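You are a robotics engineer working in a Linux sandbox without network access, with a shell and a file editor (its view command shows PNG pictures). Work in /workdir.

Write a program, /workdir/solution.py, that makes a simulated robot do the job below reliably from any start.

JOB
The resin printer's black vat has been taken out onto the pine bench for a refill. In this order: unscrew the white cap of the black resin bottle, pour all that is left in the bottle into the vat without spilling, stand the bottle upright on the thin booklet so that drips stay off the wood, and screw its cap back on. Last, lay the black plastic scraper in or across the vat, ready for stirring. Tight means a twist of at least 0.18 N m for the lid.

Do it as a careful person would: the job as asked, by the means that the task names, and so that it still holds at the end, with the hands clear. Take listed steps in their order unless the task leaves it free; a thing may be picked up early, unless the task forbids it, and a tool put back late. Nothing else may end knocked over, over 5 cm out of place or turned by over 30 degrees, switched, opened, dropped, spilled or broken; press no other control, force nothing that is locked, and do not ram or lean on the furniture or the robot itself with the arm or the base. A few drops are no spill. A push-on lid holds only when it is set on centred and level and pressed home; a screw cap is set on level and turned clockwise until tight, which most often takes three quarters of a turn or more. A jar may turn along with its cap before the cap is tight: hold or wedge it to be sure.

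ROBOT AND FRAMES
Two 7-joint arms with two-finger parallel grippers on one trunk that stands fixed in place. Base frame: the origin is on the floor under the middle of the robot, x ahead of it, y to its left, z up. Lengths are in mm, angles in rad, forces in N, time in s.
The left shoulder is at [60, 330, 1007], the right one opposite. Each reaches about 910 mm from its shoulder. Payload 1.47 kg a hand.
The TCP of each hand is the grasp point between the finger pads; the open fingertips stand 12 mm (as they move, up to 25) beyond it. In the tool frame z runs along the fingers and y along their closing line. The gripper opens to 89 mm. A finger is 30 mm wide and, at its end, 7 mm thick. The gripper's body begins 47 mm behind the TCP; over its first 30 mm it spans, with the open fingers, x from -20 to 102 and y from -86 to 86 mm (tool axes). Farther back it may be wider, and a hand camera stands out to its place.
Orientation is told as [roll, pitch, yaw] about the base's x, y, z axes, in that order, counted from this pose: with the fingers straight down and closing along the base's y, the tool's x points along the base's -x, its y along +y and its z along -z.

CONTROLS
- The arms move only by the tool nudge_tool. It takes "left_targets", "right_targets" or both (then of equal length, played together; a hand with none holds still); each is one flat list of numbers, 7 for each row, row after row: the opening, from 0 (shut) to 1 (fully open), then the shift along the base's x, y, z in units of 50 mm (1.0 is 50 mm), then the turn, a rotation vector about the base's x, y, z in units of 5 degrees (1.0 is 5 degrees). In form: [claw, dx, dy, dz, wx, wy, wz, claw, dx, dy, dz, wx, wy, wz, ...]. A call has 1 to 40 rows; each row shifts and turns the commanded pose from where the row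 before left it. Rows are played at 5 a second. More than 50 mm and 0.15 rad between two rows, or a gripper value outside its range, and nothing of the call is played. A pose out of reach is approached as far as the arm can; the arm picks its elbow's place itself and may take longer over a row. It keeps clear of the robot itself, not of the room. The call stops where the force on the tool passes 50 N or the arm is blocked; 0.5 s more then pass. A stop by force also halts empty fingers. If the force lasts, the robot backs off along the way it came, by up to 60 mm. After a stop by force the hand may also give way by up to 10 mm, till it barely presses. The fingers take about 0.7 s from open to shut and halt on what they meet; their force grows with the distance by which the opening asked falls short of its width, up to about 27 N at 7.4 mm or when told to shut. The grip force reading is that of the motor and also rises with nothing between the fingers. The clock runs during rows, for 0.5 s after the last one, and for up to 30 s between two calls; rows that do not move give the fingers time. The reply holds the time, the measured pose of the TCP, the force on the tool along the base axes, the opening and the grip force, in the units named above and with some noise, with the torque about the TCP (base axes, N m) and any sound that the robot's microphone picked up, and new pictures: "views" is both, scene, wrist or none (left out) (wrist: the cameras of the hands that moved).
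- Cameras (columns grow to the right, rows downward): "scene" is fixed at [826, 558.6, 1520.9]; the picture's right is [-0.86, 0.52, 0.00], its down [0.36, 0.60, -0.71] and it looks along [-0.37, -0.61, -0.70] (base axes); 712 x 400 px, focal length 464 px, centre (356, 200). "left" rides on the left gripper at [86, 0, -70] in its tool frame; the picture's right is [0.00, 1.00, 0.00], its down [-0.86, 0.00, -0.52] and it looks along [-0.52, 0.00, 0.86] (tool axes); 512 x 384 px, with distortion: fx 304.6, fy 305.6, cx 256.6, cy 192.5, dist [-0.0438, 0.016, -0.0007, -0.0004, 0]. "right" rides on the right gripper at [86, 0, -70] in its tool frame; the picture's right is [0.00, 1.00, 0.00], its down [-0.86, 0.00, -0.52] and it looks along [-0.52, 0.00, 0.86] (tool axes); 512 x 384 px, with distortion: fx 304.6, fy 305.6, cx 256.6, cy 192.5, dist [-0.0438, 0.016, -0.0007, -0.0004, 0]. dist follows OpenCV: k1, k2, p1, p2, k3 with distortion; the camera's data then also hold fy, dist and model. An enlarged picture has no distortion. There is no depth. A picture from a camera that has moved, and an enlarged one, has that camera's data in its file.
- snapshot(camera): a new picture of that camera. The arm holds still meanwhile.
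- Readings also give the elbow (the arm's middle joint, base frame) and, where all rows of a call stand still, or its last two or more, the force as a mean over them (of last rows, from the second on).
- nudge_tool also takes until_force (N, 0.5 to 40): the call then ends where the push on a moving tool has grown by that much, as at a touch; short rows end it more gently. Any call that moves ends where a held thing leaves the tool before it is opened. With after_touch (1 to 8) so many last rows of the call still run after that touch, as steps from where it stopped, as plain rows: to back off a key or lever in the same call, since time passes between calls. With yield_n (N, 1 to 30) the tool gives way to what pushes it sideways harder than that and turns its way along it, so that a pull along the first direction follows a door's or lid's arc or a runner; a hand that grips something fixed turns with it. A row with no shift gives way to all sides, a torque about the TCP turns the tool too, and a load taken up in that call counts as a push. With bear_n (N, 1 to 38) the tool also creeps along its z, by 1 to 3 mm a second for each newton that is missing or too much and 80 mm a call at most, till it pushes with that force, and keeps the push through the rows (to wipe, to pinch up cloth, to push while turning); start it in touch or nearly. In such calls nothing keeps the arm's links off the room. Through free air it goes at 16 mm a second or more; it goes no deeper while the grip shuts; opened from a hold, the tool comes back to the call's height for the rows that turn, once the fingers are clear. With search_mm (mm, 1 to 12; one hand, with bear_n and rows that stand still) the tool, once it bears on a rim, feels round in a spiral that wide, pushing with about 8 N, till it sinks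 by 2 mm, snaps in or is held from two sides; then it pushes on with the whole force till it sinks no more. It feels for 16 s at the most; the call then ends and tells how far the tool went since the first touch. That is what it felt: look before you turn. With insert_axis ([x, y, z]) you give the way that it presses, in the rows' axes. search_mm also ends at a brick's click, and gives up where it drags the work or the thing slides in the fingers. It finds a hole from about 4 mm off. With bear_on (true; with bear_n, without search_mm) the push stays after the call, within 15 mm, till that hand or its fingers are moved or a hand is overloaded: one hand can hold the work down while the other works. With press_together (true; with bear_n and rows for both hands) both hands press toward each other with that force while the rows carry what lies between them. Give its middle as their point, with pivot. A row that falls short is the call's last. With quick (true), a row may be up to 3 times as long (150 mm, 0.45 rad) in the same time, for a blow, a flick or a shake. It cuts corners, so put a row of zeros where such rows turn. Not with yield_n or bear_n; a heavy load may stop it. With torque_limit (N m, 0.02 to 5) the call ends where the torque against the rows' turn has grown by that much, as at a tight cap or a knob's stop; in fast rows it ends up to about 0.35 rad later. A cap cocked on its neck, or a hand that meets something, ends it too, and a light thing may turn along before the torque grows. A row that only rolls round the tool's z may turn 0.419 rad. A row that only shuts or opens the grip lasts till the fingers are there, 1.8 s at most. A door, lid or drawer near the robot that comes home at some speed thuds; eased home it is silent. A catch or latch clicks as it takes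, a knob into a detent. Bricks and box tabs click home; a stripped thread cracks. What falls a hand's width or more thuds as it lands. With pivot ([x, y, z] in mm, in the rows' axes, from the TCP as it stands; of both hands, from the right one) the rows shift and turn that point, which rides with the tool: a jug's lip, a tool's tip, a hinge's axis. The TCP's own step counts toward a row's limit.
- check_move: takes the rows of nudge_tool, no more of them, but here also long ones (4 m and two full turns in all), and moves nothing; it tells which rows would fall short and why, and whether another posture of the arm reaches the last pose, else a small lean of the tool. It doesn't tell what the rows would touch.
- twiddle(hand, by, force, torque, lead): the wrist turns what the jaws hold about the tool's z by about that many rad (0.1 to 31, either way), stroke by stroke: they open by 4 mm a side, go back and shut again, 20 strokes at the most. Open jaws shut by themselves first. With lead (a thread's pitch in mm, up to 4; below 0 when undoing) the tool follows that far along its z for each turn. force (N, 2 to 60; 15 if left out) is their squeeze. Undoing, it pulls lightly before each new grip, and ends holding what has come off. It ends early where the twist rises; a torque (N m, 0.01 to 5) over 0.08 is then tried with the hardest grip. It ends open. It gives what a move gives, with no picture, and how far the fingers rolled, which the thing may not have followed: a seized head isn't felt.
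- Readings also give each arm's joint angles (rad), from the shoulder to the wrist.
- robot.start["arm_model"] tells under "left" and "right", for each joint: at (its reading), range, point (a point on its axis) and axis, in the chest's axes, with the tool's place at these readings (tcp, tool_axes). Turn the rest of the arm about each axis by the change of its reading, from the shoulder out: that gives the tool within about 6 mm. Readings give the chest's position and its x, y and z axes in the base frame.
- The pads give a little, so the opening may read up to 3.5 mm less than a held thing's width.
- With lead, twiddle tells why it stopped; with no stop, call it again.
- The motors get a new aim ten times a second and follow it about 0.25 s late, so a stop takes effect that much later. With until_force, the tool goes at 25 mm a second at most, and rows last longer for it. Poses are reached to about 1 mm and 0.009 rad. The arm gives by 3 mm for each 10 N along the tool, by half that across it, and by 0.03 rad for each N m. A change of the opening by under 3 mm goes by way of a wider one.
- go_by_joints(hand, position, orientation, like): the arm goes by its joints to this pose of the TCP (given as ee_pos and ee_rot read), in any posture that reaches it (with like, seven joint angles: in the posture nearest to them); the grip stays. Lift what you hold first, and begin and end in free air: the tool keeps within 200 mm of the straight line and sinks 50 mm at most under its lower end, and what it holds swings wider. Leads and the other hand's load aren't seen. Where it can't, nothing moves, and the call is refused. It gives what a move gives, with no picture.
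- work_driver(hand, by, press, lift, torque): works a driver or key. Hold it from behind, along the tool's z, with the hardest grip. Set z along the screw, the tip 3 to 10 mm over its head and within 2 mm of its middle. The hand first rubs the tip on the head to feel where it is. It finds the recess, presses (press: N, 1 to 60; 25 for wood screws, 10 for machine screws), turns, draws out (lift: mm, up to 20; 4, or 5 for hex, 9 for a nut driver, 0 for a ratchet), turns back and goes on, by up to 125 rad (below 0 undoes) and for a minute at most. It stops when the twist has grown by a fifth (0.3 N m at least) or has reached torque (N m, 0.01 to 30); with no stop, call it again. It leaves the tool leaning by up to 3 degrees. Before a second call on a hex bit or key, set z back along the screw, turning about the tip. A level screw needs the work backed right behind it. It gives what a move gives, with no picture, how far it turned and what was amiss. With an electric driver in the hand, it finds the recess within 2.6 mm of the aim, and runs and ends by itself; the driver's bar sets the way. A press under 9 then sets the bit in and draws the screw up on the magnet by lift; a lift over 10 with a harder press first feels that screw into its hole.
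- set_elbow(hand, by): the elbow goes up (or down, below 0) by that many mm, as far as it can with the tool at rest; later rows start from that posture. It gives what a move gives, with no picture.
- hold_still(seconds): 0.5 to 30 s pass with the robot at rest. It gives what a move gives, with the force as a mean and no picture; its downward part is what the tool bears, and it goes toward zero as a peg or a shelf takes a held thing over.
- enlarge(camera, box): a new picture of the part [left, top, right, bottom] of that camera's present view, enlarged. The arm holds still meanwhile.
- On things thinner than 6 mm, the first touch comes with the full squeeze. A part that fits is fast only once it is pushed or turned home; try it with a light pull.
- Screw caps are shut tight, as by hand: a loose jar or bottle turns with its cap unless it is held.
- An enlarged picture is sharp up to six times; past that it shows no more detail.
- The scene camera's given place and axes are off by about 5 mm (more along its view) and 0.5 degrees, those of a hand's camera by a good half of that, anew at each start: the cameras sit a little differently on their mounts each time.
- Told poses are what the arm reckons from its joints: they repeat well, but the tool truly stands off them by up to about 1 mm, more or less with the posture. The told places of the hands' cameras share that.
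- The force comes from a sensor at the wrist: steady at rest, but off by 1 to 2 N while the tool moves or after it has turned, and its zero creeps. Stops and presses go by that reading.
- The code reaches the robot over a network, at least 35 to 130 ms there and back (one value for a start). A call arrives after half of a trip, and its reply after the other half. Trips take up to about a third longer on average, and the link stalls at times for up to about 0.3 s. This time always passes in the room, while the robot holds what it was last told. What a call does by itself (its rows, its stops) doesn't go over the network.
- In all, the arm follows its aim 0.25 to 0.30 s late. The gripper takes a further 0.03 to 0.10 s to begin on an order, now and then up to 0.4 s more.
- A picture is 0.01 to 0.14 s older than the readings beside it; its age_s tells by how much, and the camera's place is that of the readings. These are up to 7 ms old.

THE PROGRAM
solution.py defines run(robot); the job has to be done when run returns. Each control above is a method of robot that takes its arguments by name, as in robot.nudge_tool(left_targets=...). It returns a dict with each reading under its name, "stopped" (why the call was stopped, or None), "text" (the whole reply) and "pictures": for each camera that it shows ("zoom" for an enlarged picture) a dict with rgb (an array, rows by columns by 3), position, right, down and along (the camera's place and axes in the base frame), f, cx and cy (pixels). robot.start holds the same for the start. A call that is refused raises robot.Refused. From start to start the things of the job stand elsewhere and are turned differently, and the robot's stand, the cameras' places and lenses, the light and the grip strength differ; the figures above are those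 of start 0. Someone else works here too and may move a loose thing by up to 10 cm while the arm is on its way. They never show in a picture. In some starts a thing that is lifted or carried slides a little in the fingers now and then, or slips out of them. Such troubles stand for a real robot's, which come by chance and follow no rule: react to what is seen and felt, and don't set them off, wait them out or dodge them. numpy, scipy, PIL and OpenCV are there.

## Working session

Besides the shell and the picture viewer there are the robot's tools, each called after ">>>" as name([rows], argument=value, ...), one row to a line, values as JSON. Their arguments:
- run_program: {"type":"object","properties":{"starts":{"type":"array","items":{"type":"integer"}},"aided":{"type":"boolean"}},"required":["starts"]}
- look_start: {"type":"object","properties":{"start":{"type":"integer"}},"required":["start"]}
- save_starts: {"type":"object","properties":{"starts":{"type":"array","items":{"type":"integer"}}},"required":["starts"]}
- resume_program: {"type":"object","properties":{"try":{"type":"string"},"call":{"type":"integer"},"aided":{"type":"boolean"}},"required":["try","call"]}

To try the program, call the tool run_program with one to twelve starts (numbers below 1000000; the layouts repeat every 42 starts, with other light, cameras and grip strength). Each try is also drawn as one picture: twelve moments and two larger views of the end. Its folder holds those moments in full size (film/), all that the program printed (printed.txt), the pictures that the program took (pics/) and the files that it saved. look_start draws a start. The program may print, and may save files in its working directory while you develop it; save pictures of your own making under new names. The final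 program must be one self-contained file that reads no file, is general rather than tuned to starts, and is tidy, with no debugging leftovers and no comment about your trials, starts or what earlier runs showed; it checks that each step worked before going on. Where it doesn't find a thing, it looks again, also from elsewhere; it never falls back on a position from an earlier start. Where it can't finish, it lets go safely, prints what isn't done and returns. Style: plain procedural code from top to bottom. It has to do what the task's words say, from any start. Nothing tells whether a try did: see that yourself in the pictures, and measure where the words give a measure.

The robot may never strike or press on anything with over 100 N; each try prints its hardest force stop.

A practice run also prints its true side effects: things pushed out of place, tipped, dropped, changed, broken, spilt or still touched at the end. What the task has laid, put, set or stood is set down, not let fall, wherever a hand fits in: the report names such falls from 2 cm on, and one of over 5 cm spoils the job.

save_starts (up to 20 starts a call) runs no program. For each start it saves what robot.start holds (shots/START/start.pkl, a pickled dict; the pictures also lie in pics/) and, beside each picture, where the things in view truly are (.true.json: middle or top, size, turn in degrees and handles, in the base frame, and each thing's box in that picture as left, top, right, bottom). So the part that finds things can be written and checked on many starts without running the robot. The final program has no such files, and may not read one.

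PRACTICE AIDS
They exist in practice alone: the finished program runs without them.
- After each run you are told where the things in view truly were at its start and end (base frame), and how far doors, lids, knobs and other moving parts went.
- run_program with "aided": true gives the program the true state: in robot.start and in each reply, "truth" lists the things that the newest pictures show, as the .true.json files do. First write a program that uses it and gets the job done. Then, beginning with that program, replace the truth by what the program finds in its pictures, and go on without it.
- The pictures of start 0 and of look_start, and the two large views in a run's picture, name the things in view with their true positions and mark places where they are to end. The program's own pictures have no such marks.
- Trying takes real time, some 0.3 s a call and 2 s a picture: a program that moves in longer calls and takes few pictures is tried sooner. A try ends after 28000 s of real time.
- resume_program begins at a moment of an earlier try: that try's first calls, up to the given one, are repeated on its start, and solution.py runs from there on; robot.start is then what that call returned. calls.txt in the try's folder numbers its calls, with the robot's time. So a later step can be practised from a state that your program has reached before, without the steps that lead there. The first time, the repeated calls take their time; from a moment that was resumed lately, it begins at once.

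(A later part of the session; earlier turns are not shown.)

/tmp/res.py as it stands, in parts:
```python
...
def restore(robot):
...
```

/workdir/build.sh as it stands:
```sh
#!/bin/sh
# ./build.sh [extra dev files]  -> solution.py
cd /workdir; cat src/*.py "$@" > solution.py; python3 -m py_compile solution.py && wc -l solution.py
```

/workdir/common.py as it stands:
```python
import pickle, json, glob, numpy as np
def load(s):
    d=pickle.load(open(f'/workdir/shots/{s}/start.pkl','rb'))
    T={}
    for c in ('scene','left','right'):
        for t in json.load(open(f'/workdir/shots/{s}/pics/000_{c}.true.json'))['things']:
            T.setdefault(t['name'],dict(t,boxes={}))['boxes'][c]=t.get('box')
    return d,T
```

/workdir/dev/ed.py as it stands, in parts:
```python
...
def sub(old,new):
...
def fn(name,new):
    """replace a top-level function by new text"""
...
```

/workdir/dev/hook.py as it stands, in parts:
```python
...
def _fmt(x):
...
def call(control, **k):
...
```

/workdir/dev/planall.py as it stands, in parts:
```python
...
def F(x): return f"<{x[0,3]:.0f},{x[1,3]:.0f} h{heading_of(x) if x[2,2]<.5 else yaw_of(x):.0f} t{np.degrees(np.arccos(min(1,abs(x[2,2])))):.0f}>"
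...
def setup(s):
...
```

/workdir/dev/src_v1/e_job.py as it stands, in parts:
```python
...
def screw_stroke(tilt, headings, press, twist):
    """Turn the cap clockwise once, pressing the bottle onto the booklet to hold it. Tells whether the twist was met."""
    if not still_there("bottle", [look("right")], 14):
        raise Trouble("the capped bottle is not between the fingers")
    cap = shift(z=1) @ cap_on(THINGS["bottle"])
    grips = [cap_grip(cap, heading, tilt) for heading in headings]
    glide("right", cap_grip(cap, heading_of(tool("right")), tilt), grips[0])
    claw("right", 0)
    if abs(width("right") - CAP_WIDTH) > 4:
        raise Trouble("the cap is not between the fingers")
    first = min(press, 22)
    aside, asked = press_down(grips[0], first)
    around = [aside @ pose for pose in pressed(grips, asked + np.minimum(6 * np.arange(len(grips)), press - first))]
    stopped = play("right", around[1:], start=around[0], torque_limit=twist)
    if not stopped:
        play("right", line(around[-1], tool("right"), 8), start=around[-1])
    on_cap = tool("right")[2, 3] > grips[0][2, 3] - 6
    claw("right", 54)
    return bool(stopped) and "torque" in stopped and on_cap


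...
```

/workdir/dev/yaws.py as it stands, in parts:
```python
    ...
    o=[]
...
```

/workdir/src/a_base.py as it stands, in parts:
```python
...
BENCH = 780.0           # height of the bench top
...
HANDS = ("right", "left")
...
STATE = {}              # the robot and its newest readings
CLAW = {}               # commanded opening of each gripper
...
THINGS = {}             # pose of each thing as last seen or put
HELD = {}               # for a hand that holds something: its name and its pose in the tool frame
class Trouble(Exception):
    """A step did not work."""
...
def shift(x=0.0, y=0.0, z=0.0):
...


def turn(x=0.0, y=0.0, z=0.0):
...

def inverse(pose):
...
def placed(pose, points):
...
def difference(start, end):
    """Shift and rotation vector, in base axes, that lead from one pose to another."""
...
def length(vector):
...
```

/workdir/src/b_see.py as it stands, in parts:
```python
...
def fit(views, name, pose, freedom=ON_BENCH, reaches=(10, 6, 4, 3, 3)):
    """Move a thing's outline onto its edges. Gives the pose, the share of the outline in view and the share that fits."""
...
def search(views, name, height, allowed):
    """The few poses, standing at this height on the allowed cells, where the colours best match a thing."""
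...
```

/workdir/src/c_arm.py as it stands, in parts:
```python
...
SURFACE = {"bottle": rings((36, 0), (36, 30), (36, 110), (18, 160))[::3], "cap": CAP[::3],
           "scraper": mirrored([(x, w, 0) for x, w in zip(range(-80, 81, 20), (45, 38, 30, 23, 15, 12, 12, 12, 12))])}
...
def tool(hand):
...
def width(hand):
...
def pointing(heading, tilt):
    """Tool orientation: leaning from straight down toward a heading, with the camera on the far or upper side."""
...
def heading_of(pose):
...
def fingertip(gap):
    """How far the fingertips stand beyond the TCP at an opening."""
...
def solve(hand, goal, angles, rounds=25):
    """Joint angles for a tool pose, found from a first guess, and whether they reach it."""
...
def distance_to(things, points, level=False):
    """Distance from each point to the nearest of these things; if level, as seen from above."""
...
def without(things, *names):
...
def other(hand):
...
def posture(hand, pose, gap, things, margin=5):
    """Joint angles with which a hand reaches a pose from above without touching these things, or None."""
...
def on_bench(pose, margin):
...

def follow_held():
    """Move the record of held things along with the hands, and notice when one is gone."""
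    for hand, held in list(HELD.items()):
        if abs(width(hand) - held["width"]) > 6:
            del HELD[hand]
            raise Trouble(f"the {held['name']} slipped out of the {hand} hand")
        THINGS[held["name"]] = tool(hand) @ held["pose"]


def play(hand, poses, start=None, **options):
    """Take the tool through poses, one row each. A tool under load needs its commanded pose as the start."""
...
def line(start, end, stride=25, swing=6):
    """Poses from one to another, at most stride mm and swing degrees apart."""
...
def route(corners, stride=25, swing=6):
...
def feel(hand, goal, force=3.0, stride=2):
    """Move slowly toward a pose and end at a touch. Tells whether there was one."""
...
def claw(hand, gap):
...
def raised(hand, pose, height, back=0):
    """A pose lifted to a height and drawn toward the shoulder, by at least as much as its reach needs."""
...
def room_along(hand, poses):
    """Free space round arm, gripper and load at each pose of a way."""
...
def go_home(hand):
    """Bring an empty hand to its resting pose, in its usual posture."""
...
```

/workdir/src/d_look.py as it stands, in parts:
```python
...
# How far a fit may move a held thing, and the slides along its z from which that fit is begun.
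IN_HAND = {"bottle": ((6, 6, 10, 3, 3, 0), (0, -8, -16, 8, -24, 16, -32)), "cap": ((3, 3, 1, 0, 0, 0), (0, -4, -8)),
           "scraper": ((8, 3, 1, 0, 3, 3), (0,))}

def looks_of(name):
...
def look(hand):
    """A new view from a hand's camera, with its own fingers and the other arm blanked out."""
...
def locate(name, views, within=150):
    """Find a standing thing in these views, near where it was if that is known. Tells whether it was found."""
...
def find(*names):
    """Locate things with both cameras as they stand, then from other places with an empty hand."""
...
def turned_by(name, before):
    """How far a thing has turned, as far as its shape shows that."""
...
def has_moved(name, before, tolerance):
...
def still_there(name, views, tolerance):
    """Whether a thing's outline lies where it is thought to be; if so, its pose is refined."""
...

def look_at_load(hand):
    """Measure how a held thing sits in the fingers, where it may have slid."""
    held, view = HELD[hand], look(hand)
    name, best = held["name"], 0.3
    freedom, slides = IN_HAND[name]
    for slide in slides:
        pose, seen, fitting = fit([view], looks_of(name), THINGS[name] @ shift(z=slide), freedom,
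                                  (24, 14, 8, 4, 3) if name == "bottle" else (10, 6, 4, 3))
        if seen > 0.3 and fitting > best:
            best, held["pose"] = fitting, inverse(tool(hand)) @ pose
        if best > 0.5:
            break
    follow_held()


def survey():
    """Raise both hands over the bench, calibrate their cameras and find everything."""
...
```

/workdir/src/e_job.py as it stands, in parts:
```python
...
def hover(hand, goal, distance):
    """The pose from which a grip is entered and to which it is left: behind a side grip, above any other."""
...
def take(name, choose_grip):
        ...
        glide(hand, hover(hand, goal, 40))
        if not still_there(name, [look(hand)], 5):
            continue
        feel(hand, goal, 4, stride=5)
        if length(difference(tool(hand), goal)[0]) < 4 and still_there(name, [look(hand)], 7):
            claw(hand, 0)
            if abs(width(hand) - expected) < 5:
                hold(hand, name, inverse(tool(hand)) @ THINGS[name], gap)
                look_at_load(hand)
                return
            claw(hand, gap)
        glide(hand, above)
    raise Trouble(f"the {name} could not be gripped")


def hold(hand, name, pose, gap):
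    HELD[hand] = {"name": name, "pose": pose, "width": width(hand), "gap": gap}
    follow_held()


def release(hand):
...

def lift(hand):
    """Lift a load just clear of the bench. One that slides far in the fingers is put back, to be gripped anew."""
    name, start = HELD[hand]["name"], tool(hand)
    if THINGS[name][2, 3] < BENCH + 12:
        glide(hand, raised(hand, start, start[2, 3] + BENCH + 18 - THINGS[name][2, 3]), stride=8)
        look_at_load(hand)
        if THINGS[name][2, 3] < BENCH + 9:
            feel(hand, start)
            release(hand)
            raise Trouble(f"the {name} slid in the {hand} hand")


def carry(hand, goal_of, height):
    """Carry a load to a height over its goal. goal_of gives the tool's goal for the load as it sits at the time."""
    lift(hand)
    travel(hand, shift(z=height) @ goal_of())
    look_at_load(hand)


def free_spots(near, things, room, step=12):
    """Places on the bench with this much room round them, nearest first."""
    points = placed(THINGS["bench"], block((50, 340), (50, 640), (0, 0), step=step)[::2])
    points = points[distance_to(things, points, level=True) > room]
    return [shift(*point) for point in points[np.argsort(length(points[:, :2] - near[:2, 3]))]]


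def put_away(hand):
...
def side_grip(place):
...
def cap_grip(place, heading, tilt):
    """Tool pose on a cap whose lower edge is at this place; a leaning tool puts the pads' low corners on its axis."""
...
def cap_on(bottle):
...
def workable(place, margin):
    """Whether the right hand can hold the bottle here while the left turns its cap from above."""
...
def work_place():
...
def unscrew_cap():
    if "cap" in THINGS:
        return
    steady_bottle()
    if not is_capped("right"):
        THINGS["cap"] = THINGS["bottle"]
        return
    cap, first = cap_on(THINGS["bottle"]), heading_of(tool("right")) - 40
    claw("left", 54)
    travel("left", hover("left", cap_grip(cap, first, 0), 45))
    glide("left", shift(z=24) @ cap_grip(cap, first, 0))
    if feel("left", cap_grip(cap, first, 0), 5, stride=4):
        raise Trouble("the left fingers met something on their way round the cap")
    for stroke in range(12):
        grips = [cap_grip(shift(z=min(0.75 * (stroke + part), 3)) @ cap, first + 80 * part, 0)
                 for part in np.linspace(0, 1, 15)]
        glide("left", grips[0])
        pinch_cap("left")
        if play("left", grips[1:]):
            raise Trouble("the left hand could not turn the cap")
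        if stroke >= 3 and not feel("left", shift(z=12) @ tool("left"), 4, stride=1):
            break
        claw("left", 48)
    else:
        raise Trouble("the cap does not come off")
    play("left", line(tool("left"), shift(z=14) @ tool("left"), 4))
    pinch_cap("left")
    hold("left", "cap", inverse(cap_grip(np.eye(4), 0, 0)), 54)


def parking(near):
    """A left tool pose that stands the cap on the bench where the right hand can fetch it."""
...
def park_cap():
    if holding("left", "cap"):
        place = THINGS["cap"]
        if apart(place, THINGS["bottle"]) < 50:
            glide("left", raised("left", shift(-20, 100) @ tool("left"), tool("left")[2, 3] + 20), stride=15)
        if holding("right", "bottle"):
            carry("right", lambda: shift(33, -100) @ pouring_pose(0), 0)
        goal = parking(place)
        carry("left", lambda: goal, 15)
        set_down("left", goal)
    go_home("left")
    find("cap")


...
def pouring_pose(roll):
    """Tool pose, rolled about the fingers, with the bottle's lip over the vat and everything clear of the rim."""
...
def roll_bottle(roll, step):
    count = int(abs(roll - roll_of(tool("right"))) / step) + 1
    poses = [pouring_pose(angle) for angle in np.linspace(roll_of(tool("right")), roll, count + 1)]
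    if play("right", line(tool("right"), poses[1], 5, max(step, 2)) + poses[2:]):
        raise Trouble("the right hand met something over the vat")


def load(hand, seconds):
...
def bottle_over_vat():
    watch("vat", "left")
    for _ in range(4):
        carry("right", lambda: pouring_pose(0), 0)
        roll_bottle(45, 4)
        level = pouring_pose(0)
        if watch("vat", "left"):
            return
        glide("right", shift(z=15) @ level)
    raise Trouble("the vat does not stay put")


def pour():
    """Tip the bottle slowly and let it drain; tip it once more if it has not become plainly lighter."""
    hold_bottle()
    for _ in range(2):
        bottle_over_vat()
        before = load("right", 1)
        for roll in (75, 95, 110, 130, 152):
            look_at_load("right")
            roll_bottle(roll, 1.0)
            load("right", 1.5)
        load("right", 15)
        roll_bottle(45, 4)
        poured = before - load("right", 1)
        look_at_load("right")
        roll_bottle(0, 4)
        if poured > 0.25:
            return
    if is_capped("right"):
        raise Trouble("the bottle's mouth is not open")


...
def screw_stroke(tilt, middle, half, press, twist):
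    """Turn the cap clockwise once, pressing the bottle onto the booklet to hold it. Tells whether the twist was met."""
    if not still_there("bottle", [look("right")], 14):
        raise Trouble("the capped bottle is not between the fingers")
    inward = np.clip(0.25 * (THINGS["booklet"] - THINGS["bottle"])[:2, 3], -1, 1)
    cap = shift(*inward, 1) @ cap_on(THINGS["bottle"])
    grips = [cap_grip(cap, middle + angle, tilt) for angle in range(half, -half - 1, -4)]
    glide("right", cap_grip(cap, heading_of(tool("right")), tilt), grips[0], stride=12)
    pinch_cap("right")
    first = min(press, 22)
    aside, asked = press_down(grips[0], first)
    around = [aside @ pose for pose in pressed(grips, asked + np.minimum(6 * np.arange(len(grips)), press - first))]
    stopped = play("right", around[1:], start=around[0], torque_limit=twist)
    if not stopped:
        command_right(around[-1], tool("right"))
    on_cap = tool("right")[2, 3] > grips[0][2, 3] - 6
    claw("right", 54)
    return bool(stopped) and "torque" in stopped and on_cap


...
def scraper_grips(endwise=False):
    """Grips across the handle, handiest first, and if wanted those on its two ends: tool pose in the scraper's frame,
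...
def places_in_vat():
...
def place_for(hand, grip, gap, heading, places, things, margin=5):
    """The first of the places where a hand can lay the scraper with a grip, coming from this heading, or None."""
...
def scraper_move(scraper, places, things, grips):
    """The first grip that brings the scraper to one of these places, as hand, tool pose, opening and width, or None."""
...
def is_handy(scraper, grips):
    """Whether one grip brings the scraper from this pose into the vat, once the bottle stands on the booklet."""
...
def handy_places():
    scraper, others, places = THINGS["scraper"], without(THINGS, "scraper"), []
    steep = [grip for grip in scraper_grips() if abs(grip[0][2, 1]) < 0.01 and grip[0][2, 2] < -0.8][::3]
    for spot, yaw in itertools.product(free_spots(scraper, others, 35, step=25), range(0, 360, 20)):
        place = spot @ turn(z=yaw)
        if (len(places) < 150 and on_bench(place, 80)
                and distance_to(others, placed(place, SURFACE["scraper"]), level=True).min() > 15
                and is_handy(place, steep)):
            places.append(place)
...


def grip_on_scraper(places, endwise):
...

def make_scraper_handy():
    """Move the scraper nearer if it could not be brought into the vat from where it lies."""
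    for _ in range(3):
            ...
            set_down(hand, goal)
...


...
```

```bash
cd /workdir
cat dev/planall.py; sed -n 1,25p dev/off.py | cut -c1-220; nproc
```

```text
exec(open('/workdir/dev/off.py').read())
def F(x): return f"<{x[0,3]:.0f},{x[1,3]:.0f} h{heading_of(x) if x[2,2]<.5 else yaw_of(x):.0f} t{np.degrees(np.arccos(min(1,abs(x[2,2])))):.0f}>"
off={2:(-50,0),3:(-50,-50),13:(-50,-50),20:(-50,-50),27:(-50,-50),21:(-50,50),10:(50,-50),28:(50,50),1:(0,50),9:(0,50),22:(0,50),16:(0,-50),26:(0,-50),19:(0,-50),18:(-50,0),12:(-50,50),29:(-50,0)}
def setup(s):
    d,T=load(s); STATE.update(d); THINGS.clear(); dx,dy=off.get(s,(0,0)); THINGS['bench']=shift(548+dx,-273+dy,780)
    for n,tn in(('bottle','resin bottle'),('vat','resin vat'),('booklet','booklet'),('scraper','plastic scraper')): THINGS[n]=shift(*T[tn]['centre'][:2],780)@turn(z=T[tn]['yaw'])
if __name__=='__main__':
  for s in map(int,sys.argv[1:]) if sys.argv[1:] else range(30):
    setup(s); o=f'{s:2} '; t=time.time()
    try:
        last=is_handy(THINGS['scraper'],scraper_grips()); later=dict(THINGS,bottle=THINGS['booklet']); pl=places_in_vat() if last else handy_places()
        m=scraper_move(THINGS['scraper'],pl,later,scraper_grips()) if last else grip_on_scraper(pl,True); p=place_for(m[0],inverse(THINGS['scraper'])@m[1],m[2],heading_of(m[1]),pl,THINGS)
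        o+=f"{m[0][0]}{m[2]} {F(m[1])} {'direct' if last else F(p)} {time.time()-t:.0f}s"
        if not last: THINGS['scraper']=p
    except Trouble as e: o+=str(e)
    o=o.ljust(62); b=THINGS['bottle']; t=time.time()
    try:
        W=b if workable(b,0) else work_place()
        HELD['right']=dict(name='bottle',pose=inverse(side_grip(W))@W); P=shift(33,-100)@pouring_pose(0); THINGS['bottle']=P@HELD['right']['pose']; STATE['right_joint angles']=solve('right',P,np.array([.5,.3,-.1,2.1,2.6,.9,-2.7]))[0]; HELD.clear()
        o+=f"{'stay' if W is b else 'L' if reach('right',b)>865 else 'R'} {W[:2,3].round()} park {F(parking(W))} {time.time()-t:.0f}s"
    except Trouble as e: o+=str(e)
    THINGS['bottle']=shift(z=4)@THINGS['booklet']
    try: p=screwing_plan(); o+=f" screw {reach('right',THINGS['bottle']):.0f} {p[0]} {p[1]-bearing('right',THINGS['bottle']):.0f} {p[2]}"
    except Trouble as e: o+=str(e)
    print(o,flush=True)
import sys,time,pickle,glob; sys.path[:0]=['/workdir']
exec(''.join(open(f).read() for f in sorted(glob.glob('/workdir/src/*.py'))))
from common import load
np.set_printoptions(suppress=True,precision=2,linewidth=200)
def toolof(d,h):
    T=shift(*d[h+'_ee_pos']); T[:3,:3]=Rotation.from_euler('xyz',d[h+'_ee_rot']).as_matrix()@np.diag([-1,1,-1.]); return T
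CAM=shift(86,0,-70); CAM[:3,:3]=np.column_stack([[0,1,0],[-.8560,0,-.5170],[-.5170,0,.8560]])
def mount_of(pic):
    v=make_view(pic,np.eye(4)); t=v['pose']@inverse(CAM)
    p,seen,q=fit([v],'fingers',t,(3,3,4,.3,.3,.3),(20,12,6,4,3))
    return inverse(v['pose'])@t@inverse(p)@v['pose']
def overlay(v,items,size=380,pad=12):
    uv=np.vstack([project(v,outline(v,[placed(P,p) for p in parts])[0]) for n,P in items for c,parts in SHAPES[n].items()])
    lo=np.clip(uv.min(0)-pad,0,[500,370]).astype(int); hi=np.clip(uv.max(0)+pad,lo+10,[512,384]).astype(int); k=size/(hi-lo).max()
    im=v['lens']['rgb'][lo[1]:hi[1],lo[0]:hi[0],::-1]; im=(255*(im/255)**.7*(.6+.4*v['clear'][lo[1]:hi[1],lo[0]:hi[0],None])).astype(np.uint8)
    im=cv2.resize(im,None,fx=k,fy=k,interpolation=cv2.INTER_CUBIC)[:size,:size].copy()
    for u in (uv-lo+.5)*k-.5: cv2.circle(im,tuple(np.round(u).astype(int).tolist()),1,(0,255,0),-1)
    return np.pad(im,((0,size-im.shape[0]),(0,size-im.shape[1]),(0,0)))
def sheet(ims,cols=4,name='/tmp/m.png'):
    ims=ims+[0*ims[0]]*(-len(ims)%cols); cv2.imwrite(name,np.vstack([np.hstack(ims[i:i+cols]) for i in range(0,len(ims),cols)]))
def recall(f):
    """load a logged snapshot; gives the view as look() made it"""
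    if not f.endswith('.pkl'): r,n=f.split('/'); f=glob.glob(f'/workdir/runs/{r}*/c{int(n):03d}.pkl')[0]
    d=pickle.load(open(f,'rb')); d['pic']['rgb']=cv2.imdecode(d['pic']['rgb'],1)
    for k in('STATE','THINGS','HELD','MOUNT','CLAW'): globals()[k].clear(); globals()[k].update(d[k])
2
```

```bash
cd /workdir && cat > dev/reachmc.py <<'EOF'
__name__='x'; exec(open('/workdir/dev/planall.py').read())
rng=np.random.default_rng(int(sys.argv[1]))
def skewed(skews):
    out=[]
    for tilt in (0,15,30,40,50,58):
        for heading,along,sk in itertools.product((0,180),(25,45,66),skews):
            f=lambda k: shift(along,0,2)@turn(z=heading+k)@pointing(0,tilt)@shift(15*(tilt>0))@shift(z=-fingertip(24))
            out.append((f(sk),f(0)))
    return out
tot=np.zeros(6,int)
for s in range(int(sys.argv[1]),30,2):
    setup(s)
    if not is_handy(THINGS['scraper'],scraper_grips()):
        pl=handy_places(); m=grip_on_scraper(pl,True); THINGS['scraper']=place_for(m[0],inverse(THINGS['scraper'])@m[1],m[2],heading_of(m[1]),pl,THINGS)
    THINGS['bottle']=shift(z=4)@THINGS['booklet']; S0=THINGS['scraper']; n=np.zeros(6,int); bad=[]
    for k in range(400):
        a=rng.uniform(0,6.28); r=rng.uniform(40,100); S=shift(r*np.cos(a),r*np.sin(a))@S0; oth=without(THINGS,'scraper')
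        if not on_bench(S,70) or distance_to(oth,placed(S,SURFACE['scraper']),level=True).min()<5: continue
        n[0]+=1
        if scraper_move(S,places_in_vat(),THINGS,scraper_grips()): n[1]+=1
        elif any(posture(h,S@g,gap,oth) is not None for g,gap,_ in scraper_grips(True) for h in HANDS): n[2]+=1
        elif any(posture(h,S@g,62,oth) is not None for g,_ in skewed((20,-20)) for h in HANDS): n[3]+=1
        elif any(posture(h,S@g,72,oth) is not None for g,_ in skewed((38,-38)) for h in HANDS): n[4]+=1
        else: n[5]+=1; bad.append(F(S))
        if n[0]>=16: break
    print(s,F(S0),n,*bad[:2],flush=True); tot+=n
print(tot)
EOF
(OMP_NUM_THREADS=1 python3 dev/reachmc.py 0 > /tmp/a.txt 2>&1 & OMP_NUM_THREADS=1 python3 dev/reachmc.py 1 > /tmp/b.txt 2>&1; wait); cat /tmp/a.txt /tmp/b.txt | cut -c1-120
```

```text
0 <784,0 h-74 t0> [16  7  4  3  2  0]
2 <792,-14 h-175 t0> [16 16  0  0  0  0]
4 <776,-55 h0 t0> [16 15  1  0  0  0]
6 <816,-149 h40 t0> [16  8  1  0  1  6] <844,-66 h40 t0> <856,-60 h40 t0>
8 <819,-37 h-175 t0> [16 15  0  0  0  1] <855,-109 h-175 t0>
10 <793,-150 h20 t0> [16 16  0  0  0  0]
12 <766,-124 h80 t0> [16 12  4  0  0  0]
14 <816,-125 h140 t0> [16 16  0  0  0  0]
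16 <790,-77 h-165 t0> [16 15  1  0  0  0]
18 <790,-2 h120 t0> [16 14  2  0  0  0]
20 <806,-146 h-21 t0> [16 14  0  0  0  2] <859,-175 h-21 t0> <854,-177 h-21 t0>
22 <623,-86 h-177 t0> [16 14  2  0  0  0]
24 <865,-1 h-125 t0> [16 12  4  0  0  0]
26 <816,-76 h-120 t0> [16 14  1  0  0  1] <829,-124 h-120 t0>
28 <856,34 h-126 t0> [16 13  3  0  0  0]
[240 201  23   3   3  10]
1 <776,-5 h0 t0> [16 16  0  0  0  0]
3 <763,-68 h-95 t0> [16 13  2  1  0  0]
5 <791,-76 h-140 t0> [16 16  0  0  0  0]
7 <832,-141 h139 t0> [16 15  1  0  0  0]
9 <862,-137 h51 t0> [16  5  2  0  0  9] <928,-151 h51 t0> <902,-141 h51 t0>
11 <864,-149 h160 t0> [16 12  1  2  0  1] <947,-169 h160 t0>
13 <828,-254 h4 t0> [16 12  2  1  0  1] <884,-181 h4 t0>
15 <840,-174 h-120 t0> [16 15  0  1  0  0]
17 <792,-6 h128 t0> [16 16  0  0  0  0]
19 <797,-116 h7 t0> [16 16  0  0  0  0]
21 <552,-105 h95 t0> [16 16  0  0  0  0]
23 <842,-20 h-120 t0> [16 16  0  0  0  0]
25 <825,3 h-33 t0> [16 16  0  0  0  0]
27 <726,-105 h0 t0> [16 16  0  0  0  0]
29 <776,-57 h11 t0> [16 16  0  0  0  0]
[240 216   8   5   0  11]
```

```bash
cd /workdir && cat > /tmp/x.py <<'EOF'

def run(robot):
    restore(robot)
    goal = shift(33, -100) @ pouring_pose(0)
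    start = tool('right')
    up = raised('right', start, goal[2, 3] + 7)
    for poses in (route([start, up, shift(z=7) @ goal], 15),):
        try:
            s = play('right', poses, until_force=2.5)
        except Trouble as e:
            s = str(e)
        print(STATE['stopped'])
        r = call('snapshot', camera='right')
        t = {t['name']: t for t in r['truth']}
        b = t.get('resin bottle', {})
        print(round(STATE['time'], 1), _fmt(tool('right')), width('right'), STATE['right_grip_force'], STATE['right_wrist_force'], b.get('centre'), b.get('tilt'), t.get('resin vat', {}).get('centre'), s)
EOF
./build.sh dev/hook.py /tmp/res.py /tmp/x.py; n=$(grep -n "MOVED plastic" runs/020_start12/log.txt | head -1 | cut -d: -f1); sed -n "$((n-1)),$((n))p" runs/020_start12/log.txt | cut -c1-150; grep -c "> take" runs/020_start1[12]/log.txt; grep -n "> take" runs/020_start12/log.txt | head
```

```text
1528 solution.py
  [238] t421 nudg r <780,-58,811 h80 t30> F[0.1, -0.5, 0.2] T[0.05, 0.02, 0.01] w42.4 q[ 0.2  1.2  0.2  0.7  0.3  1.  -1.3]  
  ## MOVED plastic scraper [772.0, -100.0, 786.0] [808.0, -145.0, 786.0] 0
runs/020_start11/log.txt:9
runs/020_start12/log.txt:5
41: > take scraper _
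91: > take bottle _
135: > take bottle _
364: > take cap _
564: > take scraper _
```

>>> resume_program(try="020_start10", call=88, aided=true)

```text
start 10: the program ran to its end; ended at 156 s after 2 calls; force stops 0; side effects: resin bottle is still touched; resin bottle/cap is still touched; picture: runs/023_start10/film.png
truly, at the start (base frame, mm): resin bottle middle [861.0, 57.0, 859.0], turned -161.0 degrees; resin vat middle [670.0, 0.0, 795.0], turned 90.0 degrees; booklet middle [848.0, -258.0, 782.0], turned -89.0 degrees; plastic scraper middle [903.0, -142.0, 786.0], turned 1.0 degrees
truly, at the end (base frame, mm): resin bottle middle [706.0, 168.0, 860.0], turned -168.0 degrees; resin vat middle [670.0, 0.0, 795.0], turned 90.0 degrees; booklet middle [848.0, -258.0, 782.0], turned -89.0 degrees; plastic scraper middle [800.0, -148.0, 786.0], turned 21.0 degrees; lid middle [680.0, 272.0, 983.0], turned 158.0 degrees; plywood card middle [787.0, 322.0, 806.0], turned 1.0 degrees; plywood card middle [790.0, 323.0, 802.0], turned 1.0 degrees; plywood card middle [790.0, 323.0, 798.0], turned -1.0 degrees; plywood card middle [787.0, 322.0, 790.0], turned -1.0 degrees; plywood card middle [790.0, 324.0, 794.0], turned 0.0 degrees; plywood card middle [788.0, 321.0, 786.0], turned 0.0 degrees; plywood card middle [790.0, 322.0, 782.0], turned 1.0 degrees; tile case front clasp middle [856.0, 443.0, 966.0], turned to -0.0 degrees (shut 0.0, open 60.0); wooden tile middle [812.0, 493.0, 938.0], turned -8.0 degrees; wooden tile middle [862.0, 486.0, 938.0], turned -8.0 degrees; clear tile case lid middle [865.0, 510.0, 973.0], turned -8.0 degrees
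truly, parts that move: tile case front clasp turns from 0 (shut) to 60 (open) degrees: -0 at the start, -0 to -0 on the way, -0 at the end; wash and cure station mode dial turns from 0 (shut) to 70 (open) degrees: -0 at the start, -0 to -0 on the way, -0 at the end
stopped in row 5 (right hand): the force on the tool changed by as much as was asked; the commanded pose now lies on the row's line, as far along as the tool got
156.2 <701,164,929 h52 t81> 39.6 27.9 [0.5, -1.0, 6.8] [706.0, 168.0, 860.0] 2 [670.0, 0.0, 795.0] the bottle slipped out of the right hand
```

```bash
cd /workdir && cat > dev/ends.py <<'EOF'
import sys,glob,pickle,numpy as np,re
for r in sys.argv[1:]:
  for d in sorted(glob.glob(f'/workdir/runs/{r}*')):
    fs=sorted(glob.glob(d+'/c*.pkl')); T=pickle.load(open(fs[-1],'rb'))['true']; T0=pickle.load(open(fs[3],'rb'))['true']
    L=open(d+'/log.txt').read()
    if 'resin bottle' not in T or '> tighten_cap' not in L: print(d[14:],'-'); continue
    n=int(re.search(r'\[(\d+)\] snap',L[L.index('> tighten_cap'):]).group(1)); T1=pickle.load(open(f'{d}/c{n:03d}.pkl','rb'))['true']
    b,k=T['resin bottle'],T['booklet']
    print(d[14:],'booklet',k['centre'][:2],'moved',np.subtract(k['centre'],T0['booklet']['centre'])[:2],k['yaw']-T0['booklet']['yaw'],'bottle off',np.subtract(T1['resin bottle']['centre'],k['centre'])[:2],'->',np.subtract(b['centre'],k['centre'])[:2],'strokes',L.count('> screw_stroke'),re.search(r'screwing_plan (\S+)',L).group(1))
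EOF
python3 dev/ends.py 018 020; python3 dev/yaws.py 020 | cut -c1-200 | head -10; n=$(grep -n "> screw_stroke" runs/020_start11/log.txt | sed -n 3p | cut -d: -f1); sed -n "$n,$((n+34))p" runs/020_start11/log.txt | sed 's/ q\[.*\]//' | grep -v "snap\|< fit\|> still"| cut -c1-130
```

```text
018_start2 booklet [734.0, -193.0] moved [-2.  0.] 0.0 bottle off [6. 0.] -> [1. 2.] strokes 7 (40,11.36,28)
018_start3 booklet [592.0, -227.0] moved [-3. -1.] -1.0 bottle off [2. 1.] -> [-10.   0.] strokes 7 (40,11.00,28)
018_start6 booklet [641.0, -147.0] moved [-4.  0.] -1.0 bottle off [6. 2.] -> [-9.  1.] strokes 10 (40,17.42,28)
018_start7 booklet [633.0, -177.0] moved [-4.  0.] -1.0 bottle off [5. 1.] -> [-7.  1.] strokes 8 (40,14.97,28)
018_start8 booklet [753.0, -197.0] moved [-2.  0.] 0.0 bottle off [-3. -1.] -> [-7. -1.] strokes 7 (40,10.82,28)
018_start9 booklet [671.0, -107.0] moved [-3.  0.] -1.0 bottle off [13. -2.] -> [5. 0.] strokes 8 (40,19.49,28)
020_start10 -
020_start11 booklet [642.0, -206.0] moved [-3.  0.] 0.0 bottle off [1. 1.] -> [-10.   1.] strokes 8 (40,12.08,28)
020_start12 booklet [647.0, -98.0] moved [-4.  0.] -1.0 bottle off [4. 1.] -> [-6.  0.] strokes 8 (40,21.43,28)
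020_start13 booklet [723.0, -123.0] moved [-2.  0.] -1.0 bottle off [1. 1.] -> [-5.  0.] strokes 8 (40,17.23,28)
020_start14 booklet [650.0, -157.0] moved [-3.  1.] -1.0 bottle off [ 0. -4.] -> [-13.  -3.] strokes 8 (40,15.93,28)
020_start15 booklet [637.0, -215.0] moved [-3.  0.] -1.0 bottle off [0. 0.] -> [-13.   1.] strokes 10 (40,11.11,28)
020_start16 booklet [655.0, -264.0] moved [-3.  1.] -1.0 bottle off [ 1. -2.] -> [-10.   0.] strokes 8 (40,6.20,28)
020_start28 booklet [888.0, -151.0] moved [-2.  0.] 0.0 bottle off [1. 0.] -> [-6.  0.] strokes 10 (46,12.22,20)
020_start11 274/b73 -18F55-> 219/b72 -18F56-> 165/b71 -18F56-> 110/b70 -18F56-> 56/b68 -18T36-> 21/b67 -30T11-> 13/b64 -30T5-> 12/b60 -32F16-> 11/b45
020_start12 268/b87 -18F56-> 213/b86 -18F56-> 159/b84 -18F57-> 104/b83 -18F55-> 50/b81 -18T33-> 18/b80 -30T6-> 11/b81 -30T8-> 7/b77 -32T8-> 6/b70
020_start13 279/b89 -18F56-> 225/b87 -18F55-> 171/b86 -18F56-> 117/b84 -18F56-> 63/b82 -18T34-> 30/b81 -30T7-> 22/b82 -30T5-> 19/b81 -32F16-> 16/b68
020_start14 276/b28 -18F57-> 222/b26 -18F56-> 168/b24 -18F56-> 113/b23 -18F56-> 59/b21 -18T38-> 23/b18 -30T11-> 16/b15 -30T9-> 15/b7 -32F16-> 13/b-7
020_start15 272/b92 -18F56-> 217/b91 -18F56-> 163/b89 -18F56-> 108/b88 -18F56-> 54/b86 -18T44-> 19/b77 -30F28-> 10/b58 -18T2-> 10/b57 -30T9-> 11/b47 -30T26-> 11/b21 -32F16-> 10/b6
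020_start16 277/b116 -18F56-> 223/b114 -18F56-> 168/b113 -18F56-> 113/b112 -18F55-> 59/b110 -18T37-> 24/b107 -30T10-> 16/b105 -30T9-> 15/b97 -32F16-> 15/b82
020_start28 270/b40 -18F40-> 232/b39 -18F40-> 192/b38 -18F40-> 154/b36 -18F40-> 115/b35 -18F40-> 76/b34 -18F39-> 37/b33 -18T14-> 22/b34 -30T11-> 11/b33 -30T2-> 10/b32 -32F16-> 7/b21
 > screw_stroke 40 12.08 28 18 0.14
  < True bottle <641,-205,784 h-6 t0> ERR [ 0.  -1.3  0. ] truetilt 0
  [184] t341 nudg r <640,-208,960 h40 t40> F[0.06, 0.03, -0.12] T[0.02, 0.02, 0.03] w54.3  
  [185] t342 nudg r <640,-208,960 h40 t40> F[0.02, 0.13, 0.01] T[0.0, 0.01, 0.0] w35.7  
  [186] t344 nudg r <639,-208,959 h40 t40> F[1.75, 0.75, 13.12] T[-0.06, -0.32, 0.01] w35.7  
  < bearing_point ([  0.4 -15.1],13.11) 
  [187] t346 nudg r <638,-208,959 h40 t40> F[1.13, 0.43, 16.75] T[-0.08, -0.28, -0.02] w35.7  
  < bearing_point ([  3.2 -10.2],16.74) 
  [188] t350 nudg r <638,-204,959 h-16 t40> F[1.1, -1.3, 18.6] T[-0.13, -0.18, 0.03] w35.7  
  [189] t352 nudg r <638,-204,959 h-16 t40> F[-0.04, -0.01, 1.04] T[-0.03, 0.03, -0.03] w35.7  
  [190] t353 nudg r <638,-204,959 h-16 t40> F[0.07, 0.25, 0.29] T[-0.03, 0.03, -0.03] w53.7  
 < screw_stroke False 
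 > screw_stroke 40 12.08 28 18 0.14
  < True bottle <639,-205,784 h-6 t0> ERR [ 0.4 -1.   0. ] truetilt 0
  [192] t356 nudg r <638,-208,959 h40 t40> F[-0.04, 0.17, -0.17] T[-0.01, -0.01, -0.01] w53.7  
  [193] t358 nudg r <638,-207,959 h40 t40> F[0.05, 0.14, 0.05] T[-0.03, 0.0, -0.01] w35.7  
  [194] t360 nudg r <638,-207,959 h40 t40> F[1.21, 0.38, 13.94] T[-0.03, -0.35, 0.01] w35.7  
  < bearing_point ([ 8.8 -5.4],13.89) 
  [195] t361 nudg r <637,-207,959 h40 t40> F[1.36, 0.26, 17.52] T[-0.04, -0.31, 0.02] w35.7  
  < bearing_point ([ 2.3 -4.2],17.47) 
  [196] t365 nudg r <636,-204,958 h-16 t40> F[0.9, -1.3, 18.3] T[-0.12, -0.16, 0.04] w35.7  
  [197] t367 nudg r <636,-204,959 h-16 t40> F[-0.29, -0.44, 2.8] T[-0.03, 0.06, -0.01] w35.7  
  [198] t368 nudg r <636,-204,958 h-16 t40> F[0.0, 0.02, 0.78] T[0.0, 0.04, -0.01] w53.7  
 < screw_stroke False 
 > screw_stroke 40 12.08 28 18 0.14
  < True bottle <638,-205,784 h-6 t0> ERR [ 0.3 -0.9  0. ] truetilt 0
```

```bash
cd /workdir && cat > dev/parkmc.py <<'EOF'
__name__='x'; exec(open('/workdir/dev/planall.py').read())
for s in range(int(sys.argv[1]),30,2):
    setup(s)
    if not is_handy(THINGS['scraper'],scraper_grips()):
        pl=handy_places(); m=grip_on_scraper(pl,True); THINGS['scraper']=place_for(m[0],inverse(THINGS['scraper'])@m[1],m[2],heading_of(m[1]),pl,THINGS)
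    b=THINGS['bottle']; W=b if workable(b,0) else work_place(); o=f"{s} vat{THINGS['vat'][:2,3]} W{W[:2,3].round()}"
    held=dict(name='bottle',pose=inverse(side_grip(W))@W); HELD['right']=held; P0=pouring_pose(0); HELD.clear()
    for P in (side_grip(W),P0,shift(0,-45)@P0,shift(33,-100)@P0):
        THINGS['bottle']=P@held['pose']; STATE['right_joint angles']=solve('right',P,np.array([.5,.3,-.1,2.1,2.6,.9,-2.7]))[0]; t=time.time()
        try: o+=' '+F(parking(W))[:-4]
        except Trouble: o+=f' NO({time.time()-t:.0f}s)'
    print(o,flush=True)
EOF
(OMP_NUM_THREADS=1 python3 dev/parkmc.py 0 > /tmp/a.txt 2>&1 & OMP_NUM_THREADS=1 python3 dev/parkmc.py 1 > /tmp/b.txt 2>&1; wait); cat /tmp/a.txt /tmp/b.txt | sed 's/\. */ /g' | cut -c1-120
```

```text
0 vat[620 50 ] W[685 228 ] NO(0s) <679,225 h50 <679,225 h50 <679,225 h50
2 vat[570 50 ] W[706 185 ] <560,261 h80 <710,190 h50 <710,190 h50 <710,190 h50
4 vat[644 115 ] W[598 284 ] <644,-22 h80 <598,284 h50 <598,284 h50 <598,284 h50
6 vat[620 50 ] W[611 252 ] <737,166 h20 <610,249 h50 <610,249 h50 <610,249 h50
8 vat[620 50 ] W[704 212 ] <598,320 h80 <702,214 h50 <702,214 h50 <702,214 h50
10 vat[670 0 ] W[706 175 ] NO(0s) <706,175 h50 <706,175 h50 <706,175 h50
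12 vat[590 113 ] W[641 287 ] <734,134 h-10 <629,287 h50 <629,287 h50 <629,287 h50
14 vat[635 55 ] W[702 225 ] NO(0s) <691,225 h50 <691,225 h50 <691,225 h50
16 vat[620 0 ] W[680 169 ] <598,282 h80 <679,164 h50 <679,164 h50 <679,164 h50
18 vat[610 29 ] W[644 206 ] <548,308 h80 <641,202 h50 <641,202 h50 <641,202 h50
20 vat[570 0 ] W[699 152 ] <548,234 h80 <699,152 h50 <699,152 h50 <699,152 h50
22 vat[620 100 ] W[656 275 ] NO(0s) <644,275 h50 <644,275 h50 <644,275 h50
24 vat[690 -25 ] W[691 237 ] NO(1s) <679,237 h50 <679,237 h50 <679,237 h50
26 vat[620 0 ] W[702 175 ] <598,282 h80 <702,175 h50 <702,175 h50 <702,175 h50
28 vat[670 100 ] W[662 278 ] NO(0s) <648,275 h50 <648,275 h50 <648,275 h50
1 vat[620 100 ] W[656 275 ] NO(1s) <644,275 h50 <644,275 h50 <644,275 h50
3 vat[570 0 ] W[687 152 ] <560,246 h80 <687,152 h50 <687,152 h50 <687,152 h50
5 vat[620 50 ] W[702 225 ] NO(0s) <691,225 h50 <691,225 h50 <691,225 h50
7 vat[620 50 ] W[597 228 ] <726,190 h20 <598,225 h50 <598,225 h50 <598,225 h50
9 vat[620 100 ] W[656 275 ] NO(0s) <644,275 h50 <644,275 h50 <644,275 h50
11 vat[620 50 ] W[702 225 ] NO(0s) <691,225 h50 <691,225 h50 <691,225 h50
13 vat[570 0 ] W[699 152 ] <548,234 h80 <699,152 h50 <699,152 h50 <699,152 h50
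15 vat[620 50 ] W[702 225 ] NO(0s) <691,225 h50 <691,225 h50 <691,225 h50
17 vat[620 50 ] W[702 225 ] NO(0s) <691,225 h50 <691,225 h50 <691,225 h50
19 vat[640 47 ] W[702 187 ] <598,293 h80 <702,187 h50 <702,187 h50 <702,187 h50
21 vat[570 100 ] W[697 178 ] <629,287 h80 <699,181 h50 <699,181 h50 <699,181 h50
23 vat[620 50 ] W[702 225 ] NO(0s) <691,225 h50 <691,225 h50 <691,225 h50
25 vat[620 50 ] W[675 232 ] NO(0s) <679,237 h50 <679,237 h50 <679,237 h50
27 vat[570 0 ] W[699 152 ] <548,234 h80 <699,152 h50 <699,152 h50 <699,152 h50
29 vat[596 33 ] W[710 190 ] <560,261 h80 <710,190 h50 <710,190 h50 <710,190 h50
```

```bash
cd /workdir && cp -r src dev/src_v2 && cat > /tmp/e.py <<'EOF'
exec(open('/workdir/dev/ed.py').read())
fn('follow_held','''
def follow_held():
    """Move the record of held things along with the hands, and notice when one has slipped."""
    for hand, held in list(HELD.items()):
        THINGS[held["name"]] = tool(hand) @ held["pose"]
        if abs(width(hand) - held["width"]) > 6:
            del HELD[hand]
            raise Trouble(f"the {held['name']} slipped in the {hand} hand")
''')
fn('glide','''
def guard(hand):
    """Options for a move that end it as soon as the hand's load meets something or is caught anew."""
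    return {"until_force": 3.0} if hand in HELD else {}


def glide(hand, *corners, stride=25):
    """Move through free air along straight lines, and make sure of the arrival."""
    stopped = play(hand, route([tool(hand), *corners], stride) + [corners[-1]] * 2, **guard(hand))
    move, rotation = difference(tool(hand), corners[-1])
    if stopped or length(move) > 8 or length(rotation) > 4:
        raise Trouble(f"the {hand} hand did not arrive ({stopped or 'out of reach'})")
''')
fn('travel','''
def way_to(hand, goal):
    """The corners of the lowest way to a pose that is clear of everything. Close to its ends it may have less room."""
    start, ways = tool(hand), []
    level = max(start[2, 3], goal[2, 3])
    for lift, back in [(None, 0), *itertools.product((0, 15, 35, 70, 120, 180), (0, 70))]:
        over = [] if lift is None else [raised(hand, pose, level + lift, back) for pose in (start, goal)]
        poses = np.array([start] + route([start, *over, goal], 20, 10))
        rooms = room_along(hand, poses)
        wanted = np.minimum(*[rooms[end] - 1 + 0.2 * length(poses[:, :3, 3] - poses[end, :3, 3]) for end in (0, -1)])
        if rooms[1:].min() > 0 or rooms[0] <= 0:
            ways.append(((rooms - np.minimum(wanted, 14)).min(), [*over, goal]))
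            if ways[-1][0] >= 0:
                break
    if not ways:
        raise Trouble(f"no clear way for the {hand} hand")
    return max(ways, key=lambda way: way[0])[1]


def travel(hand, goal):
    glide(hand, *way_to(hand, goal), stride=30)
''')
fn('look_at_load','''
def look_at_load(hand):
    """Measure how a held thing sits in the fingers. Gives how far it has slid since the last look."""
    held, view = HELD[hand], look(hand)
    name, best = held["name"], 0.3
    before, (freedom, slides) = THINGS[name], IN_HAND[name]
    for slide in slides:
        pose, seen, fitting = fit([view], looks_of(name), before @ shift(z=slide), freedom,
                                  (24, 14, 8, 4, 3) if name == "bottle" else (10, 6, 4, 3))
        if seen > 0.3 and fitting > best:
            best, held["pose"] = fitting, inverse(tool(hand)) @ pose
        if best > 0.5:
            break
    follow_held()
    return length(THINGS[name][:3, 3] - before[:3, 3])
''')
sub('''IN_HAND = {"bottle": ((6, 6, 10, 3, 3, 0), (0, -8, -16, 8, -24, 16, -32)), "cap": ((3, 3, 1, 0, 0, 0), (0, -4, -8)),
           "scraper": ((8, 3, 1, 0, 3, 3), (0,))}''','''IN_HAND = {"bottle": ((6, 6, 10, 3, 3, 0), sorted(range(-64, 49, 8), key=abs)),
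           "cap": ((3, 3, 1, 0, 0, 0), (0, -4, -8)), "scraper": ((8, 3, 1, 0, 3, 3), (0,))}''')
fn('take','''
def close_in(hand, name, goal):
    """Bring the open fingers round a thing in short steps, for as long as it stays put. Tells whether they are there."""
    glide(hand, hover(hand, goal, 48))
    for distance in (36, 24, 12, 0):
        if not still_there(name, [look(hand)], 6) or feel(hand, hover(hand, goal, distance), 4, stride=5):
            break
    return length(difference(tool(hand), goal)[0]) < 4 and still_there(name, [look(hand)], 7)


def take(name, choose_grip):
    """Grip a standing thing. choose_grip gives the hand, its pose, the opening to go in with and the width to expect."""
    for _ in range(6):
        hand, goal, gap, expected = choose_grip()
        if other(hand) not in HELD:
            go_home(other(hand))
        claw(hand, max(gap, 70))
        above = hover(hand, goal, 70)
        travel(hand, above)
        before = THINGS[name]
        if not locate(name, [look(hand)]):
            find(name)
            continue
        if has_moved(name, before, 12):
            continue
        goal = shift(*THINGS[name][:3, 3]) @ turn(z=turned_by(name, before)) @ shift(*-before[:3, 3]) @ goal
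        CLAW[hand] = gap / 89
        if close_in(hand, name, goal):
            claw(hand, 0)
            if abs(width(hand) - expected) < 5:
                hold(hand, name, THINGS[name], gap)
                look_at_load(hand)
                return
            claw(hand, gap)
        glide(hand, above)
    raise Trouble(f"the {name} could not be gripped")
''')
fn('hold','''
def hold(hand, name, pose, gap):
    HELD[hand] = {"name": name, "pose": inverse(tool(hand)) @ pose, "width": width(hand), "gap": gap}
    THINGS[name] = pose
''')
sub('''hold("left", "cap", inverse(cap_grip(np.eye(4), 0, 0)), 54)''','''hold("left", "cap", tool("left") @ inverse(cap_grip(np.eye(4), 0, 0)), 54)''')
fn('lift','''
def lift(hand):
    """Lift a load just clear of the bench. One that slides far in the fingers is put back, to be gripped anew."""
    name, start = HELD[hand]["name"], tool(hand)
    if THINGS[name][2, 3] < BENCH + 12:
        play(hand, line(start, raised(hand, start, start[2, 3] + BENCH + 18 - THINGS[name][2, 3]), 8))
        look_at_load(hand)
        if THINGS[name][2, 3] < BENCH + 9:
            feel(hand, start)
            release(hand)
            raise Trouble(f"the {name} slid in the {hand} hand")
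''')
fn('carry','''
def carry(hand, goal_of, height):
    """Carry a load to a height over its goal, with a look at it after each leg of the way. goal_of gives the tool's
    goal for the load as it sits at the time."""
    for _ in range(5):
        lift(hand)
        for corner in way_to(hand, shift(z=height) @ goal_of()):
            glide(hand, corner, stride=15)
            if look_at_load(hand) > 5:
                break
        else:
            return
    raise Trouble(f"the load keeps sliding in the {hand} hand")
''')
sub('''carry("right", lambda: shift(33, -100) @ pouring_pose(0), 0)''','''carry("right", lambda: pouring_pose(0), 0)''')
sub('''max(step, 2)) + poses[2:]):''','''max(step, 2)) + poses[2:], **guard("right")):''')
sub('''        load("right", 15)
''','''        load("right", 15)
        look_at_load("right")
''')
sub('''    inward = np.clip(0.25 * (THINGS["booklet"] - THINGS["bottle"])[:2, 3], -1, 1)
    cap = shift(*inward, 1) @ cap_on(THINGS["bottle"])
''','''    cap = shift(z=1) @ cap_on(THINGS["bottle"])
''')
EOF
python3 /tmp/e.py && grep -n "travel(" src/*.py | cut -c1-140
```

```text
src/c_arm.py:284:def travel(hand, goal):
src/c_arm.py:314:        travel(hand, side_ready())
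src/c_arm.py:316:        travel(hand, vantage(hand))
src/d_look.py:77:            travel(hand, vantage(hand, number))
src/e_job.py:27:        travel(hand, above)
src/e_job.py:229:    travel("left", hover("left", cap_grip(cap, first, 0), 45))
src/e_job.py:354:    travel("left", vantage("left", 1))
src/e_job.py:510:        travel("right", shift(z=30) @ cap_grip(cap_on(THINGS["bottle"]), middle, tilt))
```

```bash
cd /workdir && cat > /tmp/e.py <<'EOF'
exec(open('/workdir/dev/ed.py').read())
fn('lift','')
fn('carry','''
def carry(hand, goal_of, height):
    """Carry a load to a height over its goal, with a look at it after each leg of the way. goal_of gives the tool's
    goal for the load as it sits at the time. A load that has slid down to the bench is let go, to be gripped anew."""
    name, start = HELD[hand]["name"], tool(hand)
    if THINGS[name][2, 3] < BENCH + 12:
        play(hand, line(start, raised(hand, start, start[2, 3] + BENCH + 18 - THINGS[name][2, 3]), 8))
        look_at_load(hand)
    for _ in range(5):
        if THINGS[name][2, 3] < BENCH + 8:
            feel(hand, shift(z=-15) @ tool(hand))
            release(hand)
            break
        for corner in way_to(hand, shift(z=height) @ goal_of()):
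            glide(hand, corner, stride=15)
            if look_at_load(hand) > 5:
                break
        else:
            return
    raise Trouble(f"the {name} slid in the {hand} hand")
''')
sub('''def make_scraper_handy():''','''def is_free(scraper, room):
    """Whether the scraper can lie at this pose, well on the bench and with some room round it."""
    rim = placed(scraper, SURFACE["scraper"])
    return on_bench(scraper, 80) and distance_to(without(THINGS, "scraper"), rim, level=True).min() > room


def dragging_plan():
    """A hand, its pose with the shut fingertips on the scraper, and the shift that draws it to a handy place."""
    scraper, others = THINGS["scraper"], without(THINGS, "scraper")
    touches = [(hand, shift(*placed(scraper, [along, 0, 12])) @ pointing(heading, tilt) @ shift(15, 0, -fingertip(0)))
               for along in (16, 40, 66) for tilt in (20, 35, 48, 60) for heading in range(-90, 91, 10) for hand in HANDS]
    touches = [(hand, pose) for hand, pose in touches if posture(hand, pose, 0, others) is not None]
    for far, direction in itertools.product((40, 70, 100, 130), range(0, 360, 20)):
        way = [shift(*placed(turn(z=direction), [part * far, 0, 0])) for part in (0.5, 1)]
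        if all(is_free(move @ scraper, 8) for move in way) and is_handy(way[1] @ scraper, scraper_grips()):
            for hand, pose in touches:
                if all(posture(hand, move @ pose, 0, others) is not None for move in way):
                    return hand, pose, way[1]
    raise Trouble("the scraper is out of reach")


def make_scraper_handy():''')
sub('''        if (len(places) < 150 and on_bench(place, 80)
                and distance_to(others, placed(place, SURFACE["scraper"]), level=True).min() > 15
                and is_handy(place, steep)):''','''        if len(places) < 150 and is_free(place, 15) and is_handy(place, steep):''')
EOF
python3 /tmp/e.py; python3 - <<'EOF'
s=open('/workdir/dev/reachmc.py').read()
a=s.index("        elif any(posture(h,S@g,62"); b=s.index("        if n[0]>=16")
s=s[:a]+'''        else:
            THINGS['scraper']=S; t=time.time()
            try: h,p,m=dragging_plan(); n[3]+=1; bad.append(f'{h[0]}{F(p)}{m[:2,3].round()}@{placed(inverse(S),placed(p,[-15,0,25]))[0]:.0f} {time.time()-t:.0f}s')
            except Trouble: n[5]+=1; bad.insert(0,'NO'+F(S))
'''+s[b:]
s=s.replace("    print(s,F(S0),n,*bad[:2],flush=True); tot+=n","    tot+=n\n    if bad: print(s,n,*bad[:3],flush=True)")
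open('/workdir/dev/reachmc.py','w').write(s)
EOF
(OMP_NUM_THREADS=1 python3 dev/reachmc.py 0 > /tmp/a.txt 2>&1 & OMP_NUM_THREADS=1 python3 dev/reachmc.py 1 > /tmp/b.txt 2>&1; wait); cat /tmp/a.txt /tmp/b.txt | cut -c1-170
```

```text
0 [16  7  4  5  0  0] r<823,-102 h-30 t35>[-31.  26.]@16 0s r<834,-70 h-20 t35>[-31.  26.]@16 0s l<833,-6 h-30 t35>[-7. 39.]@16 0s
6 [16  8  1  6  0  1] NO<852,-77 h40 t0> l<848,-44 h-50 t60>[-35. -61.]@16 1s l<856,-43 h-30 t60>[-35. -61.]@16 1s
8 [16 15  0  1  0  0] r<837,-110 h-20 t35>[-20.  35.]@16 0s
20 [16 14  0  2  0  0] r<872,-180 h-10 t35>[-38.  14.]@16 0s r<868,-182 h-20 t35>[-38.  14.]@16 0s
26 [16 14  1  1  0  0] r<819,-136 h-30 t35>[ 7. 39.]@16 0s
[240 201  23  15   0   1]
3 [16 13  2  1  0  0] r<822,-97 h-30 t35>[-20.  35.]@16 0s
9 [16  5  2  4  0  5] NO<912,-136 h51 t0> NO<858,-74 h51 t0> NO<945,-142 h51 t0>
11 [16 12  1  3  0  0] r<873,-139 h-30 t60>[-20.  35.]@66 0s r<827,-146 h-30 t60>[38. 14.]@66 0s r<845,-180 h60 t60>[20. 35.]@66 0s
13 [16 12  2  2  0  0] r<912,-206 h10 t48>[-38. -14.]@16 0s r<892,-183 h20 t48>[ -7. -39.]@16 0s
15 [16 15  0  1  0  0] r<886,-246 h50 t60>[-31.  26.]@40 0s
[240 216   8  11   0   5]
```

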